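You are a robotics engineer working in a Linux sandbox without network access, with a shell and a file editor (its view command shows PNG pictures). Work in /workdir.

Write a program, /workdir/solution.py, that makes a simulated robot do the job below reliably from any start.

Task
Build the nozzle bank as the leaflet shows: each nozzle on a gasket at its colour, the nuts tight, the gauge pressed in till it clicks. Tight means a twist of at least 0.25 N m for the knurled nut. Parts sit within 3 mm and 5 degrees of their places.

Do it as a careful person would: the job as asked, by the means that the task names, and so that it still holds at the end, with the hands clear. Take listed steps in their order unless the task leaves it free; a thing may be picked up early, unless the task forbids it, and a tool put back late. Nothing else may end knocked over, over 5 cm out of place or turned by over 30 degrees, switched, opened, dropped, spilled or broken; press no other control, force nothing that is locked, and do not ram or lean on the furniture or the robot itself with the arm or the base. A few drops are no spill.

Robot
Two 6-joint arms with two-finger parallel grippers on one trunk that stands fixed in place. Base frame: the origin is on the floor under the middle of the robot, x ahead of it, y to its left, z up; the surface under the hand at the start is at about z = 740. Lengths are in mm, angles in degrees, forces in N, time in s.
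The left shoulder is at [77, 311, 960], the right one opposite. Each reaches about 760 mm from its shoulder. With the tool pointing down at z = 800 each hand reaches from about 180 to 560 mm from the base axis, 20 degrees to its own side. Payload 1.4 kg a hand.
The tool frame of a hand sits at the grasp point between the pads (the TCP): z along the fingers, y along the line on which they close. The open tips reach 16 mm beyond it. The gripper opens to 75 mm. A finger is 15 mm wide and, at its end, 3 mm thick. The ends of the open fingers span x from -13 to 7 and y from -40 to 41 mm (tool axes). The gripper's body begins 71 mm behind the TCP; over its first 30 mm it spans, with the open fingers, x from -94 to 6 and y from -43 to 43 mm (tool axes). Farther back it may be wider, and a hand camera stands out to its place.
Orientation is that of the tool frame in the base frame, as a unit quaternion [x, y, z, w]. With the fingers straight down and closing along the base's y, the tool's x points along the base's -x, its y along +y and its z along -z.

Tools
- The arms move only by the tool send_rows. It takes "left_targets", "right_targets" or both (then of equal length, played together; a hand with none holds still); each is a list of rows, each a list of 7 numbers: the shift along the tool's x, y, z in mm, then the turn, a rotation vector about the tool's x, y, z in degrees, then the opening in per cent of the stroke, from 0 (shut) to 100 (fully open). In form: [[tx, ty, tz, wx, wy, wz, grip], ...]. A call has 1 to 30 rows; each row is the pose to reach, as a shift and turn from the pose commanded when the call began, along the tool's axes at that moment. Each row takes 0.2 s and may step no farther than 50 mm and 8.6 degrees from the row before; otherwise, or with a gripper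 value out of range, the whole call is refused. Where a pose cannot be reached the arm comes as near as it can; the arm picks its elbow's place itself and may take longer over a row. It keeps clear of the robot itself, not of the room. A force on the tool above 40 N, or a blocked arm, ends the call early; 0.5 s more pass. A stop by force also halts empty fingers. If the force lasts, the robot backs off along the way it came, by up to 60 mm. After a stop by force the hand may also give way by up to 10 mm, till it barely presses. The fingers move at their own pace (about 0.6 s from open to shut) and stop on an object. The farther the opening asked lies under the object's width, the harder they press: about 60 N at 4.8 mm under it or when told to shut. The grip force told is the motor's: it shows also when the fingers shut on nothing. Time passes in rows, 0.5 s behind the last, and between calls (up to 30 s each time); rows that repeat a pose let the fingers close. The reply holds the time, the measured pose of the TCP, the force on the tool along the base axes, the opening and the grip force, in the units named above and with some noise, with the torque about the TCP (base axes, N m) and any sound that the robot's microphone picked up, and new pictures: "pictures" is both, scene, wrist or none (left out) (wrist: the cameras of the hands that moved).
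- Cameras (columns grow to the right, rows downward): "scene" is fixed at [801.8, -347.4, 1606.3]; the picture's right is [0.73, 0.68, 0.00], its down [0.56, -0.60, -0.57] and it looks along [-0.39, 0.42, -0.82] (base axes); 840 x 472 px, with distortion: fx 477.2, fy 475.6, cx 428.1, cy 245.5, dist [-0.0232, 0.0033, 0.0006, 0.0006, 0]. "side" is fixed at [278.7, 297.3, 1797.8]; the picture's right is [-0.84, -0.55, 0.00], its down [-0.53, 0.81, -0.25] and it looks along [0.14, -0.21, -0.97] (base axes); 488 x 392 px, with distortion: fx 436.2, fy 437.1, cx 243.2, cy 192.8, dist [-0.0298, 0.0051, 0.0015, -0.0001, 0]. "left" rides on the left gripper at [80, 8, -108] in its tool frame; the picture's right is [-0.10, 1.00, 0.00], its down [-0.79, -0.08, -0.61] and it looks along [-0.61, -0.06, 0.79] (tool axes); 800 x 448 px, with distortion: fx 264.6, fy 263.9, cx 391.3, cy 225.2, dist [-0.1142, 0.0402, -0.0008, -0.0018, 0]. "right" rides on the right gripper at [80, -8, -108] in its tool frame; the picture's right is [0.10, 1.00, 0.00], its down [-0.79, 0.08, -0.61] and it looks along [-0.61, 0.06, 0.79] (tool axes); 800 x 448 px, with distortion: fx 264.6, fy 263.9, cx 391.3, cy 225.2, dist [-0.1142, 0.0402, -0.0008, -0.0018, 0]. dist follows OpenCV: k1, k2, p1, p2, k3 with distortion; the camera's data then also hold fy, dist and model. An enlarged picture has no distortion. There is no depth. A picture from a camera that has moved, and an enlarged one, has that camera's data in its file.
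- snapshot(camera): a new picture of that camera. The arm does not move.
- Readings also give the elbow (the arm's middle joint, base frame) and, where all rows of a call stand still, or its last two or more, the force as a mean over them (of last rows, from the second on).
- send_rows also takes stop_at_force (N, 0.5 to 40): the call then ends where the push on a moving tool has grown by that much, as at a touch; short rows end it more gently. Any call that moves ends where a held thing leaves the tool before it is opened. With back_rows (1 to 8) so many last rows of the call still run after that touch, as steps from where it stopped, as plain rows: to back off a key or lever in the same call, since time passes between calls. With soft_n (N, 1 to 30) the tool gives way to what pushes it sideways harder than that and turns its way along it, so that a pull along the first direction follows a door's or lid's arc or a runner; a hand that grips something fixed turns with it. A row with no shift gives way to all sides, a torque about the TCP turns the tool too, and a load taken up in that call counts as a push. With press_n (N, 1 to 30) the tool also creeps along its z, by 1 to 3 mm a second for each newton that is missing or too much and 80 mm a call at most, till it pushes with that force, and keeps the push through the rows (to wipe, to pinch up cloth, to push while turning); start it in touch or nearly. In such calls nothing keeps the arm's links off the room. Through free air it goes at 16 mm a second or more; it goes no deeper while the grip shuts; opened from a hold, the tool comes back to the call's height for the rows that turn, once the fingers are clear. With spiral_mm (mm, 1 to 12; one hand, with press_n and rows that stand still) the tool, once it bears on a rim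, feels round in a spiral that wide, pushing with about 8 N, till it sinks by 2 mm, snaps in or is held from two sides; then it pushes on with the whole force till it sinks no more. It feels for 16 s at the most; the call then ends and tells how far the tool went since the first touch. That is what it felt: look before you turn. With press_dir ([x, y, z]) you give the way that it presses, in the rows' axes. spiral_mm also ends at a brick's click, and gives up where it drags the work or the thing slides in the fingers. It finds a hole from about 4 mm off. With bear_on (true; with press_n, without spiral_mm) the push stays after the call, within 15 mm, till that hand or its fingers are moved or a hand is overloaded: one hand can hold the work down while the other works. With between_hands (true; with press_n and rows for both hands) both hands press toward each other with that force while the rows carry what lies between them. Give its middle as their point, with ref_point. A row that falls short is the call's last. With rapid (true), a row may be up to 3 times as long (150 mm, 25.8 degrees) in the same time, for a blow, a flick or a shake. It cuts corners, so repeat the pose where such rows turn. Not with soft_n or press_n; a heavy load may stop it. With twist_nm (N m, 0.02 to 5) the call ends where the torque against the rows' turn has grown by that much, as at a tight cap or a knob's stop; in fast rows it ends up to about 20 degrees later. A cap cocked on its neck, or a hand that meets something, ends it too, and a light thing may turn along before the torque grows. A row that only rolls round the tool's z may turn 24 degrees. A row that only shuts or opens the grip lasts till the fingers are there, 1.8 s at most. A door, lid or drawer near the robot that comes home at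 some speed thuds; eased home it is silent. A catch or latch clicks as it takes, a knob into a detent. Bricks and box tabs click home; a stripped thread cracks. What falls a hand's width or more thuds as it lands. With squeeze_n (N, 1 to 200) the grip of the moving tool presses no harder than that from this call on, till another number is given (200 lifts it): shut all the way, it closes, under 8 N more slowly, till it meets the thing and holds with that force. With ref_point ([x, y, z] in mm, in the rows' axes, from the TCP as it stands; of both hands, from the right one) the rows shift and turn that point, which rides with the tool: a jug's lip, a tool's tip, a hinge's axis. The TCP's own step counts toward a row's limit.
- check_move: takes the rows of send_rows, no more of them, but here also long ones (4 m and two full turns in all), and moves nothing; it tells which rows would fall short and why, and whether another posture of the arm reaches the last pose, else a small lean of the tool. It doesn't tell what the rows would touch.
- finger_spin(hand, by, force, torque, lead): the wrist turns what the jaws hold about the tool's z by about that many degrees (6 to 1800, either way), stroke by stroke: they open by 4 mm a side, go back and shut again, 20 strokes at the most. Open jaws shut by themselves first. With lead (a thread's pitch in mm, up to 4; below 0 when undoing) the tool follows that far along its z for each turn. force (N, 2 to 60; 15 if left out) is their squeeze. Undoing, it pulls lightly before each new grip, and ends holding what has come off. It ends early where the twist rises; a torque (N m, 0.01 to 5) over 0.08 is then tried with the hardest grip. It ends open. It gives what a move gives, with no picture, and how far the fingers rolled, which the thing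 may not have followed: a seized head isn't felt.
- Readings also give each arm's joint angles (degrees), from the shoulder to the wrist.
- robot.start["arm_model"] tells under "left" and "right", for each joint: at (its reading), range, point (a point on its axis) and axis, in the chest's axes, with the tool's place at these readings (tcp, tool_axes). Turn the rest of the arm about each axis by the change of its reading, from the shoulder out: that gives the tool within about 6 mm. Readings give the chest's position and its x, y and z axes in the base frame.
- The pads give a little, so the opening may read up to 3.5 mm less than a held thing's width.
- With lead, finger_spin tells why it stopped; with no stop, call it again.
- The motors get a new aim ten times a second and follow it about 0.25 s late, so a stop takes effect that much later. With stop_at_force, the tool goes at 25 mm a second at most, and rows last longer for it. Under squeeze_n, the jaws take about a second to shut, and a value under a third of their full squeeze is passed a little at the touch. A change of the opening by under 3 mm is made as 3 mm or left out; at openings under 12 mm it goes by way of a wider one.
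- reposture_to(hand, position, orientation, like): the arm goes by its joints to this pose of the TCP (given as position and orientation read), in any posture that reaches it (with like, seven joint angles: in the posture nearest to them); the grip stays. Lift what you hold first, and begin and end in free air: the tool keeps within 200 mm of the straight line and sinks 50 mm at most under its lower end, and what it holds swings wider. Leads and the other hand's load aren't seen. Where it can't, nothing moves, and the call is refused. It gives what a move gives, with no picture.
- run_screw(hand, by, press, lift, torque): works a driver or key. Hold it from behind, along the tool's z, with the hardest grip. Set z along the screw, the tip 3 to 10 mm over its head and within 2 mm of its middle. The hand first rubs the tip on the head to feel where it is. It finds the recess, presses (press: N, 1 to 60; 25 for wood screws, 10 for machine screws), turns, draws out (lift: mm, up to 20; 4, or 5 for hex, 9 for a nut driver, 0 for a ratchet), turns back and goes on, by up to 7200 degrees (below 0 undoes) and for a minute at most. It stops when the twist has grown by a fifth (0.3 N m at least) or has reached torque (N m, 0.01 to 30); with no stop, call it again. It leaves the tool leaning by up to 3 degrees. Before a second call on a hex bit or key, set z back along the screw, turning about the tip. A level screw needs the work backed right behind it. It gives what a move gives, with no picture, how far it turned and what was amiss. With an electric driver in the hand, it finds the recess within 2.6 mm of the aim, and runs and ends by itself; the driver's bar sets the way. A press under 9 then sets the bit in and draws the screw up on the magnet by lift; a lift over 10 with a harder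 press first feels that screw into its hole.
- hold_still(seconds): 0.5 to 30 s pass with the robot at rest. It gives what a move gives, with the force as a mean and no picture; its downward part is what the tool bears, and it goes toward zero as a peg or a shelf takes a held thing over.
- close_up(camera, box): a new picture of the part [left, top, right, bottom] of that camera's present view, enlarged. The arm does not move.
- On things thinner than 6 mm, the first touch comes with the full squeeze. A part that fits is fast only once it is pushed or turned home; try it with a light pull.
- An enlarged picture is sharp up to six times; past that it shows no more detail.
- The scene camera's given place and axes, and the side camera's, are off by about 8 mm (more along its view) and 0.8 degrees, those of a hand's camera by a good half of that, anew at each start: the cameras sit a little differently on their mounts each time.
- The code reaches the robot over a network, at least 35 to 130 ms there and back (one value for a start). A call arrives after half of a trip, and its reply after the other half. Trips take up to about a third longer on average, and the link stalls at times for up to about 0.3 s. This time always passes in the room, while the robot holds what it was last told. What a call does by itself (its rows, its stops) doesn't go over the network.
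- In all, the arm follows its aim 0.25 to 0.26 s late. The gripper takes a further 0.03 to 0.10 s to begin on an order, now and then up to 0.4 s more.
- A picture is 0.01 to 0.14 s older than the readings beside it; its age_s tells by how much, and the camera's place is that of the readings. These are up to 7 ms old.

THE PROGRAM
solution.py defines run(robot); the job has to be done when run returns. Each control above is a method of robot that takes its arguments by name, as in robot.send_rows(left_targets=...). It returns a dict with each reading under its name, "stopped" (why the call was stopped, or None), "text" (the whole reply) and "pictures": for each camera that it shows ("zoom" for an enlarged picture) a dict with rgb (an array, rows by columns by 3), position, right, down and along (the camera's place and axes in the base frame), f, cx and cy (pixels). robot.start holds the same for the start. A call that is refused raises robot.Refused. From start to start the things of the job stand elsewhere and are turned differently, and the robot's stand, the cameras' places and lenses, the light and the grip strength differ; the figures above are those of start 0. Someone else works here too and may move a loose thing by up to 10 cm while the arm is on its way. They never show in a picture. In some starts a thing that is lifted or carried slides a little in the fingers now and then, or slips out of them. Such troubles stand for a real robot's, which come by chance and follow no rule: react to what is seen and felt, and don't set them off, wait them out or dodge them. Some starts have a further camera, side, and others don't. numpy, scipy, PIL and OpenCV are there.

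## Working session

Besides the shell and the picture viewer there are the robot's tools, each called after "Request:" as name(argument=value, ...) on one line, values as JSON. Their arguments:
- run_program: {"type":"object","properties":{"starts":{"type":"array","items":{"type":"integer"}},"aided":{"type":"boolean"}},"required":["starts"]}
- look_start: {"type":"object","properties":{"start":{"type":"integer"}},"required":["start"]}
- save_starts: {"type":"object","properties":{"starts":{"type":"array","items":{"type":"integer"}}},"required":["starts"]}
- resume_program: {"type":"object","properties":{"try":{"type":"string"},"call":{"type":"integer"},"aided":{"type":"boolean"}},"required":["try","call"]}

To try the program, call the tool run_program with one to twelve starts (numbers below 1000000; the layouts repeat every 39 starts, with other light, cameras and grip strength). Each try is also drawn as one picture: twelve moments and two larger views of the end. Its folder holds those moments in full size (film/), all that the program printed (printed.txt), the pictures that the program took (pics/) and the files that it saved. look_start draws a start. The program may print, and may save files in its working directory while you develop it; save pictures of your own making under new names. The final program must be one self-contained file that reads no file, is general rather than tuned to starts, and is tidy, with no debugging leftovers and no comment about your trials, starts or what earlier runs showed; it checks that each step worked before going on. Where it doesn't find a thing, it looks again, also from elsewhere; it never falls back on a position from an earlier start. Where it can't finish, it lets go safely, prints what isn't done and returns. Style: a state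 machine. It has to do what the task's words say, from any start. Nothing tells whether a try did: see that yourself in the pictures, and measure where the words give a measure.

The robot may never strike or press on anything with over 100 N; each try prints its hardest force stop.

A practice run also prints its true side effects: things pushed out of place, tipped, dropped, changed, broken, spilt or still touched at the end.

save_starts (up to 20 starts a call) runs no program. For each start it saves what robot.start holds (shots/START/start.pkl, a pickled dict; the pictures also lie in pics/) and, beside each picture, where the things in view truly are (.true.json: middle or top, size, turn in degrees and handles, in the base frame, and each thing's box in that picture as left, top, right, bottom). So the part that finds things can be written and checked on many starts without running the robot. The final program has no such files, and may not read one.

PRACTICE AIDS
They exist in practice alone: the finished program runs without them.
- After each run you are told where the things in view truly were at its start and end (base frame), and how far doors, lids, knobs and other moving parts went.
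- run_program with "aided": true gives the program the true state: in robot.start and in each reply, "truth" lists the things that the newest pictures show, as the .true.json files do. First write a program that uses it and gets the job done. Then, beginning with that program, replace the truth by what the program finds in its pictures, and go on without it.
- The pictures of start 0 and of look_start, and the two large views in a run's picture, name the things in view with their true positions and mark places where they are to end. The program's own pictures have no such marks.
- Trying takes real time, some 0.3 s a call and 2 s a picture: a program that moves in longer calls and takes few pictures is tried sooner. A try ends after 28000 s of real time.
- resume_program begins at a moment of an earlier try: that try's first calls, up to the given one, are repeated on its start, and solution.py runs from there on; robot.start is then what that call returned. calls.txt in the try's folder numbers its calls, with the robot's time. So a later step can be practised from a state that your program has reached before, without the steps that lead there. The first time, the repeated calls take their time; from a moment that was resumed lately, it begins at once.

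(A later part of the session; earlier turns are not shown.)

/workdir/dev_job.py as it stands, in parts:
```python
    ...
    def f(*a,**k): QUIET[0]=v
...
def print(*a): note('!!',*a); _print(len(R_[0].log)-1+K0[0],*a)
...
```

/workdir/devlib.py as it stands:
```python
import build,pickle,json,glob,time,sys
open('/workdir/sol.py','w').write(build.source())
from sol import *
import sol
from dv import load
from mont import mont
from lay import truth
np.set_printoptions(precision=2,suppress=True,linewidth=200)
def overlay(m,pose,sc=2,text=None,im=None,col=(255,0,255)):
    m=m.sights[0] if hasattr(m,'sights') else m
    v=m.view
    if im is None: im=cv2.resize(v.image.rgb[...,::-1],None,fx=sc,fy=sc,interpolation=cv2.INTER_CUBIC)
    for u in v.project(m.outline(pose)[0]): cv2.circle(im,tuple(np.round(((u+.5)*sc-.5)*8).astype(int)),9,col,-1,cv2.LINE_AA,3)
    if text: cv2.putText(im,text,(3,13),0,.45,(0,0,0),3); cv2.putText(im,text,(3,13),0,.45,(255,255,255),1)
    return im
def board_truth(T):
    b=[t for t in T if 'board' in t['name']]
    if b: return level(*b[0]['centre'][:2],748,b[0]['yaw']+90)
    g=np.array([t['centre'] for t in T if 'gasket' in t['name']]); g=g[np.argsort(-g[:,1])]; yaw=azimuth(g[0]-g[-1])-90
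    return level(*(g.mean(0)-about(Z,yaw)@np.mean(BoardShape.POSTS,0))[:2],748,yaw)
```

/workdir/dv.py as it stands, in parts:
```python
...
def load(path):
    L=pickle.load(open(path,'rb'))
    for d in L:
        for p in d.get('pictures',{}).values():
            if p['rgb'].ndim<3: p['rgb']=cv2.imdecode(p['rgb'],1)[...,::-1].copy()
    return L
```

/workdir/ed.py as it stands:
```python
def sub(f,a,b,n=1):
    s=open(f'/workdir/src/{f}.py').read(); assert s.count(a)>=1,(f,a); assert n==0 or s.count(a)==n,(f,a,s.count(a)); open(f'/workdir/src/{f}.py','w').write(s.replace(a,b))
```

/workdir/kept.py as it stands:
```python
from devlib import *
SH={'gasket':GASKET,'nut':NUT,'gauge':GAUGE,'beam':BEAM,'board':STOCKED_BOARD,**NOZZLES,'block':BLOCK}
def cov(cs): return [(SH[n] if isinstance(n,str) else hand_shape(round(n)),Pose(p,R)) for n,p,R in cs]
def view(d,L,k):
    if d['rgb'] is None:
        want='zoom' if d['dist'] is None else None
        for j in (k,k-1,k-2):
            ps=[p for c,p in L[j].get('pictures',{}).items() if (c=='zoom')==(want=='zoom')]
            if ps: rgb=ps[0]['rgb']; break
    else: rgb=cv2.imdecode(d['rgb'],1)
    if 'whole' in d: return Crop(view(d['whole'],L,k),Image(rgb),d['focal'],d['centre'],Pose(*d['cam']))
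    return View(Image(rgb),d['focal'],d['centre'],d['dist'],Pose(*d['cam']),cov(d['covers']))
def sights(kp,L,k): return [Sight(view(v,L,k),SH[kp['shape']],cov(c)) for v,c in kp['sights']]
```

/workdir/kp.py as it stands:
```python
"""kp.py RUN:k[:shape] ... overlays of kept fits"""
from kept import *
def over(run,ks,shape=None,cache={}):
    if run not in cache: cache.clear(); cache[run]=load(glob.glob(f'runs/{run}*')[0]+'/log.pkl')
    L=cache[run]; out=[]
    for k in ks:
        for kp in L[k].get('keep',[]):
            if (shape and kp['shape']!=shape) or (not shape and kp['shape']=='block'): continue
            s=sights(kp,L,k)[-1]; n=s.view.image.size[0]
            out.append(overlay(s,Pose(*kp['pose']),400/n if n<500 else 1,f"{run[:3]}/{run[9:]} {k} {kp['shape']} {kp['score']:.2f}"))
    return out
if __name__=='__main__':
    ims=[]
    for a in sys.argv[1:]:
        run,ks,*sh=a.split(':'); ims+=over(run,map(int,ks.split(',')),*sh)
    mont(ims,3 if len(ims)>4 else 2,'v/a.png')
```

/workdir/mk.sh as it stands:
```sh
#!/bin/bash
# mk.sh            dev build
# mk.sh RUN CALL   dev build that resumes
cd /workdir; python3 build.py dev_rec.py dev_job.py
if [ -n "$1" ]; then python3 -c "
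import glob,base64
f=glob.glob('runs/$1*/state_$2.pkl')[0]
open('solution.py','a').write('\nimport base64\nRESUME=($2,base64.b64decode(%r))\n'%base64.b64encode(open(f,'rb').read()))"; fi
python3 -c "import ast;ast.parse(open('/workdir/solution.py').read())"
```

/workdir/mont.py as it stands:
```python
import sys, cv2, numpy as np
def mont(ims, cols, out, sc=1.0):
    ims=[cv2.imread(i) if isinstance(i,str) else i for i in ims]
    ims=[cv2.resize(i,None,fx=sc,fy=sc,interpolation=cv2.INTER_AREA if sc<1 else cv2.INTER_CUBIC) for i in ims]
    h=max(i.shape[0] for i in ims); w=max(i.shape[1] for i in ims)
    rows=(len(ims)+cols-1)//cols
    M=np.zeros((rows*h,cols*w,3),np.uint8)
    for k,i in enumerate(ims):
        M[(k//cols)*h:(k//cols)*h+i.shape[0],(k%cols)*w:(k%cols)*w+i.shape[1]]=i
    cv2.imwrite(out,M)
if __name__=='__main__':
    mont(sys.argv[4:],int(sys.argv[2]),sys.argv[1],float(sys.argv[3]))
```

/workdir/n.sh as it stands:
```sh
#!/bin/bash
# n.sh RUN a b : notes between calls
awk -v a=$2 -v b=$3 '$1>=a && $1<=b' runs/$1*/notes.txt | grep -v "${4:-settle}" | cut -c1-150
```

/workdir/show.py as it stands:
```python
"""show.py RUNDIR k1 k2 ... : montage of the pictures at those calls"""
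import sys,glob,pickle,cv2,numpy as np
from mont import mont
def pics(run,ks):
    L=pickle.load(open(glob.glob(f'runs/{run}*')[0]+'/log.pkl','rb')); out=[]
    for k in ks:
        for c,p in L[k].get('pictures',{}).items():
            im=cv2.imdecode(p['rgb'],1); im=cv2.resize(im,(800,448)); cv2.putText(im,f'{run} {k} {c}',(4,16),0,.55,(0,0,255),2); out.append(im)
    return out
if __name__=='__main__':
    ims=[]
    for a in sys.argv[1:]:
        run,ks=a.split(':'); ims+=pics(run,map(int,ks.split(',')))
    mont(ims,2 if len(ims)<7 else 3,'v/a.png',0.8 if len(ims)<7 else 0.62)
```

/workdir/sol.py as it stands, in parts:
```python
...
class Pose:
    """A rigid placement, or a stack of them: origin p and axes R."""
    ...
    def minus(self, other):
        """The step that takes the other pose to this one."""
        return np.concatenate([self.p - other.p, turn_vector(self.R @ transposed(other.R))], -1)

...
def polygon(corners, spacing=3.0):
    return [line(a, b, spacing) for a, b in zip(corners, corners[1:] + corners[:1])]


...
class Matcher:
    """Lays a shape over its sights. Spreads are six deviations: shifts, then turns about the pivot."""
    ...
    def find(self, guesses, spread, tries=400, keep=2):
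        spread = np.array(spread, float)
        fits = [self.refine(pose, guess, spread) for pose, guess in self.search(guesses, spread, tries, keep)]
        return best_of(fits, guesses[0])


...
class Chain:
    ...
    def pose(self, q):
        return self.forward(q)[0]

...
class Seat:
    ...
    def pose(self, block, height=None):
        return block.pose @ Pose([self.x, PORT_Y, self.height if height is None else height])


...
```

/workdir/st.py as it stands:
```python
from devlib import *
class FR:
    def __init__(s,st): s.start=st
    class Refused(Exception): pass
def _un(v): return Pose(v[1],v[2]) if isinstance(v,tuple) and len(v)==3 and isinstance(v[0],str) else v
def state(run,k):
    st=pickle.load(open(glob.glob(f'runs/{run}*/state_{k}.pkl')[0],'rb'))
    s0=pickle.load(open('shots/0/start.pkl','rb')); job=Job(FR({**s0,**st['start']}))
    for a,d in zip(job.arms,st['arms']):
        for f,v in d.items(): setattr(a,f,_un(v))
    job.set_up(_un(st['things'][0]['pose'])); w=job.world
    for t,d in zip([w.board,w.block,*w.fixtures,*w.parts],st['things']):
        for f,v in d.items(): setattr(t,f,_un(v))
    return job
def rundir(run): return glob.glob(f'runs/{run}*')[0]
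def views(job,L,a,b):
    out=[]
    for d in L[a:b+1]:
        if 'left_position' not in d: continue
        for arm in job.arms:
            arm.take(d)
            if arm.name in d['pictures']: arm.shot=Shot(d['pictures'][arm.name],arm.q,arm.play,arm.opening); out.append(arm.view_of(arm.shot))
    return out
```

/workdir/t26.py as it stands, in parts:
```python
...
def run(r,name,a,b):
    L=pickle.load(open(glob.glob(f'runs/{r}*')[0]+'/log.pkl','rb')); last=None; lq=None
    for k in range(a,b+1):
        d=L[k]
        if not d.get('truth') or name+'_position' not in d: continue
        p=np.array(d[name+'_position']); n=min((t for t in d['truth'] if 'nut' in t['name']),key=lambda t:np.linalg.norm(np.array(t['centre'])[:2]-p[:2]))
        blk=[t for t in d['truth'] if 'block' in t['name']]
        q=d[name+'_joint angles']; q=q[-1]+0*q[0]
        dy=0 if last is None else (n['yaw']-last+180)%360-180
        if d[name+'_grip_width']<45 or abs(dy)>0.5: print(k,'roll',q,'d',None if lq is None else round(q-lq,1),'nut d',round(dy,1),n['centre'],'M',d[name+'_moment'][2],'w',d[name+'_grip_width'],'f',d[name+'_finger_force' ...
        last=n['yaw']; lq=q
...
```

```bash
cd /workdir && echo == 1; ./n.sh 021_start1 755 875 'settle\|shut'; ./n.sh 021_start1 300 330; echo == 2; ./n.sh 021_start2 262 400 'settle\|shut' | head -60
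```

```text
== 1
757   stroke 24 [160.0, 0.32] [-4.3  0.2 -5.5]
761   stroke 35 [20.0, 0.53] [-0.8  1.3 -1.6]
764   fit block 0.54 0.18 [ 0.6 -4.3  3.3  0.2  0.  -0.6]
764   fit nut 0.37 0.83 [-0.6 -0.1 -2.7 -1.7 -0.1 -0. ]
764   sits nut red False True
764   fit nut 0.66 0.77 [  0.5   2.6 -52.4   2.3  -0.7  -0. ]
764   fit red 0.26 0.99 [ 0.5 -0.3 -0.1 -0.9 -1.6  0. ]
764   sits red nozzle red False False
764   fit red 0.46 0.90 [ 0.2  3.5 -5.9  1.3  0.1  0. ]
764   fit gasket 0.04 1.00 [-0.  -0.   4.4 -1.9  0.6 -0. ]
764   sits gasket red False False
764   fit gasket 0.10 0.99 [  4.7  -0.8   0.5  19.  -13.2   0.5]
764 !! Setback: the gasket does not sit on its place
764 RECOVER nut
766 SURVEY 
804   fit beam 0.50 0.77 [-2.7  1.1 -0.1  0.  -0.  -0.4]
804   fit block 0.46 0.55 [-1.6 -1.7  0.9 -0.1 -0.   1.6]
804   fit block 0.50 0.55 [-0.2 -1.3  0.9  0.  -2.5  1.5]
804   missing ['red nozzle'] [9, 9]
804 INSPECT nut
808   fit block 0.75 0.45 [ 0.1 -0.2 -0.6 -0.1  0.   0.1]
808   fit nut 0.58 0.83 [ 0.1  0.5 -2.4  0.4 -1.6 -0. ]
808   sits nut yellow True True
808   fit yellow 0.53 0.68 [ 0.1  0.2  0.8 -0.3 -1.1  0. ]
808   sits yellow nozzle yellow True False
811   fit block 0.75 0.44 [-1.   0.2 -0.1  0.  -0.1  0. ]
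811   fit nut 0.65 0.82 [-0.2  0.2 -1.  -0.3 -1.2  0. ]
811   sits nut blue True True
811   fit blue 0.63 0.67 [ 0.1  0.4  1.4 -0.1 -0.5  0. ]
811   sits blue nozzle blue True False
815   fit block 0.76 0.43 [ 0.7  1.3  0.2  0.  -0.  -0. ]
815   fit nut 0.55 0.83 [ 0.1 -0.3 -2.2 -2.1 -1.1  0. ]
815   sits nut green True True
815   fit green 0.56 0.68 [-0.   0.4  0.7  0.  -1.   0. ]
815   sits green nozzle green True False
815 PICK nut
817   fit nut 0.60 1.00 [-0.1  2.3 -0.4  1.2  0.8  0. ]
820   round right nut 2 [-0.1  0.5 -1.2]
824 !! Setback: the nut does not come up
824 RECOVER nut
826 SURVEY 
864   fit beam 0.55 0.62 [-2.3  1.2  0.3  0.   0.  -0.4]
864   fit block 0.52 0.42 [ 0.5  1.4  0.8  0.1 -0.   1.6]
864   fit block 0.63 0.41 [ 3.   1.6  1.5 -0.2 -3.7  1.3]
864   missing ['gasket', 'red nozzle'] [9, 9]
864 FETCH_BLOCK nut
867   fit block 0.74 0.47 [-2.9 -1.3 -1.2 -0.1  2.7  0. ]
870   round left block 4 [-0.2 -1.4 -0.6]
871 !! Setback: the block is not in the fingers
871 RECOVER nut
874 FINISH nut
875 !! Not done: put on the gasket at the red port; put on the red nozzle at the red port; put on the nut at the red port; tighten the nut at the red 
756   stroke 24 [170.0, 0.11] [-3.9 -0.8 -4.6]
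764   stroke 24 [170.0, 0.13] [-1.1 -1.1 -4.1]
772   stroke 24 [170.0, 0.07] [-3.3 -0.8 -4.5]
780   stroke 24 [170.0, 0.06] [-1.4  0.5 -3.7]
787   stroke 24 [132.5, 0.46] [-2.3 -1.7 -2.3]
791   stroke 35 [20.0, 0.5] [ 0.7  0.8 -2.1]
794   fit block 0.74 0.08 [-0.6 -0.4  1.2  0.2 -0.1  0. ]
794   fit nut 0.59 0.83 [-0.2 -0.3 -3.  -0.9  0.6  0. ]
794   sits nut red True True
794   fit red 0.62 0.67 [ 0.4 -0.   0.6  0.9  0.6 -0. ]
794   sits red nozzle red True False
794 PICK gauge
796   fit gauge 0.51 1.00 [ 0.2 -0.6 -0.8  0.5  1.9  0. ]
800   round right gauge 6 [ 0.5 -1.1  1.3]
802 FIT gauge
805   fit gauge 0.48 1.00 [ 3.4  0.9 -1.4 -1.   2.8  0.3]
805   fit block 0.72 0.38 [-1.6  0.5 -0.9  0.2  0.2  0.1]
812   insert gauge True [ 0.  -0.4  1.1]
815   press True 37.77734754351004
819   fit block 0.82 0.31 [ 0.3 -0.9  0.3 -0.2  0.2 -0. ]
819   fit gauge 0.52 1.00 [-0.2 -0.6  3.3 -1.4  0.1 -0. ]
819   sits gauge gauge True True
819 INSPECT gauge
823   fit block 0.73 0.37 [ 1.7 -0.7 -1.6 -0.   0.1  0. ]
823   fit nut 0.64 0.83 [ 0.   0.1 -2.3 -1.  -1.4  0. ]
823   sits nut yellow True True
823   fit yellow 0.51 0.67 [-0.1  0.3 -0.1 -0.4 -0.4 -0. ]
823   sits yellow nozzle yellow True False
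826   fit block 0.74 0.38 [-1.4  0.5 -0.6  0.   0.2  0. ]
826   fit nut 0.61 0.83 [-0.   0.2 -1.6 -1.  -1.1 -0. ]
826   sits nut blue True True
826   fit blue 0.62 0.68 [ 0.1  0.5  1.3 -0.5 -0.4  0. ]
826   sits blue nozzle blue True False
830   fit block 0.80 0.37 [-0.1  0.9  1.3 -0.1  0.1 -0. ]
830   fit nut 0.64 0.84 [-0.2 -0.1 -1.8 -0.7  0.8  0. ]
830   sits nut green True True
830   fit green 0.56 0.68 [-0.2  0.1  1.1 -0.1 -0.6  0. ]
830   sits green nozzle green True False
833   fit block 0.80 0.38 [ 0.7 -0.3  0.6  0.   0.1 -0. ]
833   fit nut 0.63 0.83 [-0.1 -0.  -1.4 -0.9 -1.6  0. ]
833   sits nut red True True
833   fit red 0.59 0.69 [ 0.1  0.5  1.5 -0.  -0.6 -0. ]
833   sits red nozzle red True False
837   fit block 0.74 0.40 [ 0.8 -0.5 -1.4  0.1  0.   0. ]
837   fit gauge 0.51 1.00 [ 0.4  0.2  2.9  0.5 -1.5  0. ]
837   sits gauge gauge True True
837 FINISH gauge
838 !! The nozzle bank is built.
315 !! Setback: the fingers do not get round the nut
315 RECOVER nut
317 SURVEY 
303   insert red True [-1.1  0.3  0.9]
307   fit block 0.75 0.49 [-1.7  0.5  0.9  0.1  0.   0.1]
307   fit nut 0.63 0.82 [-0.  -0.1  4.  -0.1 -1.2 -0. ]
307   sits nut red True False
307   fit red 0.62 0.65 [ 0.1 -0.   1.3  0.5 -0.6 -0. ]
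307   sits red nozzle red True False
307 TIGHTEN nut
310   fit block 0.59 0.14 [ 2.  -2.9 -0.7 -0.2  0.  -0.4]
312   round left nut 10 [-0.7 -1.7  0.3]
313   shut 40.4 22.1
320   stroke 24 [220.0, 0.1] [-2.3  2.6 -2.8]
323   shut 40.8 22.1
330   stroke 24 [220.0, 0.07] [ 0.1  0.6 -3.3]
300   shut 27.3 19.4
301 FIT gasket
304   fit gasket 0.67 1.00 [ 1.4  0.5 -2.7 -6.8 -0.1 -1.5]
304   fit block 0.71 0.84 [-0.3  1.3  0.5  0.1  0.2  0. ]
309   insert green False [-0.5  1.   9.1]
313   fit gasket 0.62 1.00 [ 0.   0.1 -0.1 -1.7 -0.3 -0.2]
313   fit block 0.72 0.86 [-1.2 -0.1  0.2  0.   0.2  0.1]
318   insert green False [-0.6  0.1  9.6]
322   fit gasket 0.64 1.00 [ 0.2  0.  -0.3 -0.3  0.9 -0.2]
322   fit block 0.71 0.87 [ 0.4 -0.3 -0.2 -0.1  0.   0. ]
327   insert green False [-0.6 -0.3 10.2]
328 !! Setback: the gasket does not go on
328 RECOVER gasket
== 2
263   insert green True [0.4 1.  1.3]
267   fit block 0.70 0.38 [-0.9 -0.1 -0.2 -0.   0.1  0.1]
267   fit nut 0.66 0.83 [-0.2  0.1  4.7 -0.4 -1.2  0. ]
267   sits nut green True False
267   fit green 0.60 0.66 [-0.1  0.1  1.6 -0.3 -0.1  0. ]
267   sits green nozzle green True False
267 PICK nut
269   fit nut 0.02 1.00 [ 2.4  6.9 -1.  -2.6 -4.  -0. ]
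269 !! Setback: the nut is not where it was
269 RECOVER nut
271 SURVEY 
309   fit beam 0.61 0.57 [15.5 -0.7  2.5  0.   0.   0.3]
309   fit block 0.63 0.45 [6.8 4.6 0.8 0.1 0.  2.5]
309   fit block 0.63 0.45 [6.7 4.7 0.9 0.2 0.2 2.5]
309   missing [] [9, 9]
309 INSPECT nut
313   fit block 0.71 0.38 [ 1.7 -1.  -0.8 -0.1 -0.2  0.1]
313   fit yellow 0.54 1.00 [ 0.2  0.1  1.6 -0.6 -0.6 -0. ]
313   sits yellow nozzle yellow True False
316   fit block 0.73 0.39 [ 0.  -0.4  0.9 -0.2 -0.1 -0.2]
316   fit blue 0.58 1.00 [-0.   0.2 -0.  -0.4  0.1  0. ]
316   sits blue nozzle blue True False
319   fit block 0.71 0.38 [-0.4  0.1  0.5  0.1  0.  -0. ]
319   fit nut 0.67 0.82 [-0.1 -0.1  4.3 -1.  -1.2 -0. ]
319   sits nut green True False
319   fit green 0.57 0.66 [ 0.1  0.1  1.1 -0.4 -0.4  0. ]
319   sits green nozzle green True False
322   fit block 0.73 0.34 [ 0.8  0.4  0.2  0.3 -0.1  0.2]
322   fit nut 0.63 0.82 [ 0.2 -0.2  3.2 -2.  -0.8  0. ]
322   sits nut red True False
322   fit red 0.39 0.65 [-0.9 -0.1 -0.6 -1.   3.  -0. ]
322   sits red nozzle red False False
322   fit red 0.57 0.64 [-0.5  1.3 -3.1  0.9  1.8  0. ]
322 !! Setback: a part has left the red port
322 RECOVER nut
324 SURVEY 
361   fit beam 0.68 0.79 [15.  -1.   0.2  0.  -0.   0.3]
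361   fit block 0.75 0.62 [ 0.8  4.2  0.5  0.1  0.  -1.6]
361   fit block 0.75 0.62 [ 0.4  4.4  0.6  0.3  0.7 -1.6]
361   missing ['red nozzle'] [9, 9]
361 INSPECT nut
365   fit block 0.72 0.37 [ 1.5 -0.7 -0.6 -0.1 -0.1  0.2]
365   fit yellow 0.51 1.00 [ 0.3  0.   1.5 -0.6 -0.7  0. ]
365   sits yellow nozzle yellow True False
368   fit block 0.72 0.38 [-0.  -0.6  1.1 -0.2 -0.1 -0.2]
368   fit blue 0.55 1.00 [ 0.4  0.1  0.5 -0.6 -0.9  0. ]
368   sits blue nozzle blue True False
371   fit block 0.71 0.37 [-0.   0.6  0.4  0.1  0.  -0.1]
371   fit nut 0.57 0.82 [ 0.   0.   3.2 -0.8 -0.   0. ]
371   sits nut green True False
371   fit green 0.58 0.66 [-0.   0.1  1.  -0.3 -0.4  0. ]
371   sits green nozzle green True False
374   fit block 0.72 0.35 [ 0.3 -0.2 -0.4  0.2 -0.2  0.1]
374   fit nut 0.64 0.82 [ 0.2  0.   3.4 -1.7 -0.9 -0. ]
374   sits nut red True False
374   fit red 0.47 0.66 [ 0.2 -0.5  0.6 -2.2 -0.   0. ]
374   sits red nozzle red True False
374 PICK nut
377   fit nut 0.69 1.00 [ 0.6  1.1 -0.  -0.3  0.   0. ]
379   round right nut 0 [ 0.1 -0.  -0.5]
```

```bash
cd /workdir && python3 kp.py 021_start1:764 021_start2:322 && python3 show.py 021_start1:763,764 021_start2:321,322 >/dev/null && cp v/a.png v/b.png && python3 kp.py 021_start1:764 021_start2:322
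```

```text
(no output)
```

```bash
cd /workdir && sed -i "s#glob.glob(f'runs/{run}\*')\[0\]#sorted(glob.glob(f'runs/{run}*'))[0]#g; s#glob.glob(f'runs/{r}\*')\[0\]#sorted(glob.glob(f'runs/{r}*'))[0]#g; s#glob.glob(f'runs/{run}\*/state_{k}.pkl')\[0\]#sorted(glob.glob(f'runs/{run}*/state_{k}.pkl'))[0]#" *.py && sed -i 's#runs/\$1\*/notes#runs/$1/notes#' n.sh && sed -i "s#glob.glob('runs/\$1\*/state_\$2.pkl')\[0\]#'runs/\$1/state_\$2.pkl'#" mk.sh && cat mk.sh | tail -4; python3 kp.py 021_start1:764:block 021_start2:322:block && cp v/a.png v/b.png && python3 kp.py 021_start1:764 021_start2:322; ./n.sh 021_start1 296 316
```

```text
import glob,base64
f='runs/$1/state_$2.pkl'
open('solution.py','a').write('\nimport base64\nRESUME=($2,base64.b64decode(%r))\n'%base64.b64encode(open(f,'rb').read()))"; fi
python3 -c "import ast;ast.parse(open('/workdir/solution.py').read())"
297   fit nut 0.65 1.00 [ 1.9  0.1  1.4  3.2 -0.5 -0. ]
315 !! Setback: the fingers do not get round the nut
315 RECOVER nut
```

View /workdir/v/b.png

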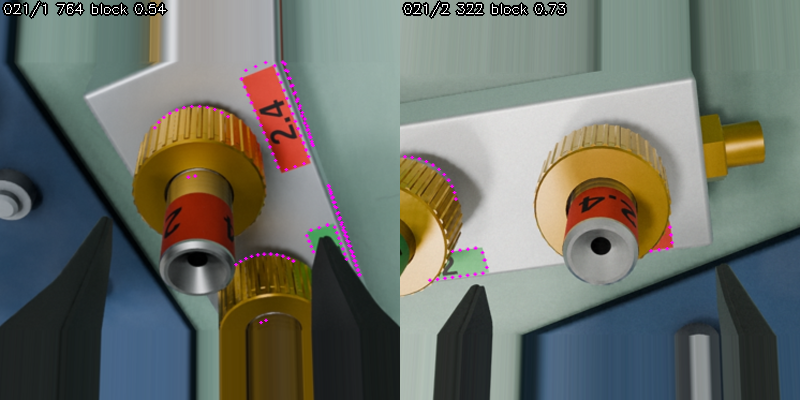

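View /workdir/v/a.png

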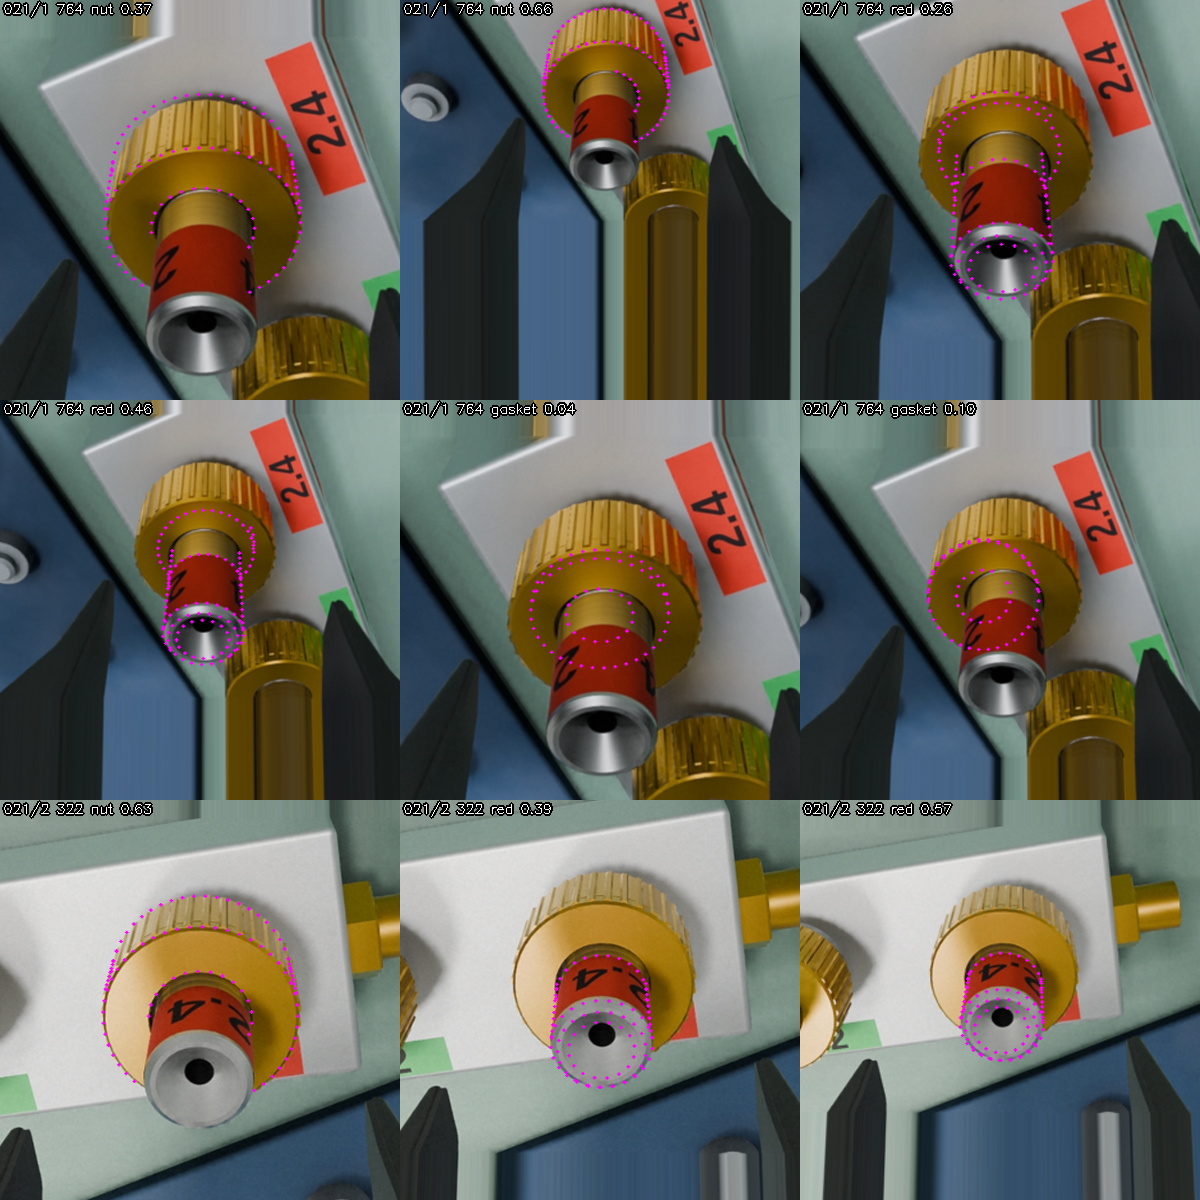

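```bash
cd /workdir && cat kept.py && python3 - <<'E'
from ed import sub
sub('b_shapes','''    edges = polygon([(-162, -31.6, 35.6), (162, -31.6, 35.6), (162, 31.6, 35.6), (-162, 31.6, 35.6)], 8)
''','''    edges = [edge for z in (0.2, 35.8) for edge in
             polygon([(-162.3, -31.8, z), (162.3, -31.8, z), (162.3, 31.8, z), (-162.3, 31.8, z)], 4)]
''')
E
cat > t27.py <<'E'
from kept import *
from st import rundir
ims=[]
for a in sys.argv[1:]:
    run,ks=a.split(':'); L=load(rundir(run)+'/log.pkl')
    for k in map(int,ks.split(',')):
        for kp in L[k].get('keep',[]):
            if kp['shape']!='block': continue
            S=sights(kp,L,k); g=Pose(*kp['guess']); f=Matcher(S).find([g],kp['spread']); print(run,k,round(kp['score'],2),Pose(*kp['pose']).minus(g),'->',round(f.score,2),f.pose.minus(g))
            s=S[-1]; n=s.view.image.size[0]; ims.append(overlay(s,f.pose,620/n if n<700 else 1,f"{run} {k} {f.score:.2f}"))
mont(ims,2,'v/a.png')
E
python3 t27.py 021_start1:764,815 021_start2:322,313
```

```text
from devlib import *
SH={'gasket':GASKET,'nut':NUT,'gauge':GAUGE,'beam':BEAM,'board':STOCKED_BOARD,**NOZZLES,'block':BLOCK}
def cov(cs): return [(SH[n] if isinstance(n,str) else hand_shape(round(n)),Pose(p,R)) for n,p,R in cs]
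def view(d,L,k):
    if d['rgb'] is None:
        want='zoom' if d['dist'] is None else None
        for j in (k,k-1,k-2):
            ps=[p for c,p in L[j].get('pictures',{}).items() if (c=='zoom')==(want=='zoom')]
            if ps: rgb=ps[0]['rgb']; break
    else: rgb=cv2.imdecode(d['rgb'],1)
    if 'whole' in d: return Crop(view(d['whole'],L,k),Image(rgb),d['focal'],d['centre'],Pose(*d['cam']))
    return View(Image(rgb),d['focal'],d['centre'],d['dist'],Pose(*d['cam']),cov(d['covers']))
def sights(kp,L,k): return [Sight(view(v,L,k),SH[kp['shape']],cov(c)) for v,c in kp['sights']]
021_start1 764 0.54 [ 0.57 -4.26  3.34  0.17  0.04 -0.55] -> 0.5 [ 1.1  -0.54 -0.92  0.23  0.16 -0.68]
021_start1 815 0.76 [ 0.71  1.27  0.16  0.02 -0.04 -0.05] -> 0.59 [ 0.89  1.5  -0.66  0.1   0.15 -0.03]
021_start2 322 0.73 [ 0.78  0.43  0.17  0.29 -0.11  0.16] -> 0.58 [ 0.77 -0.31 -0.63  0.16  0.13  0.07]
021_start2 313 0.71 [ 1.65 -0.98 -0.78 -0.1  -0.16  0.12] -> 0.59 [ 1.73 -0.96 -0.93 -0.02 -0.36  0.26]
```

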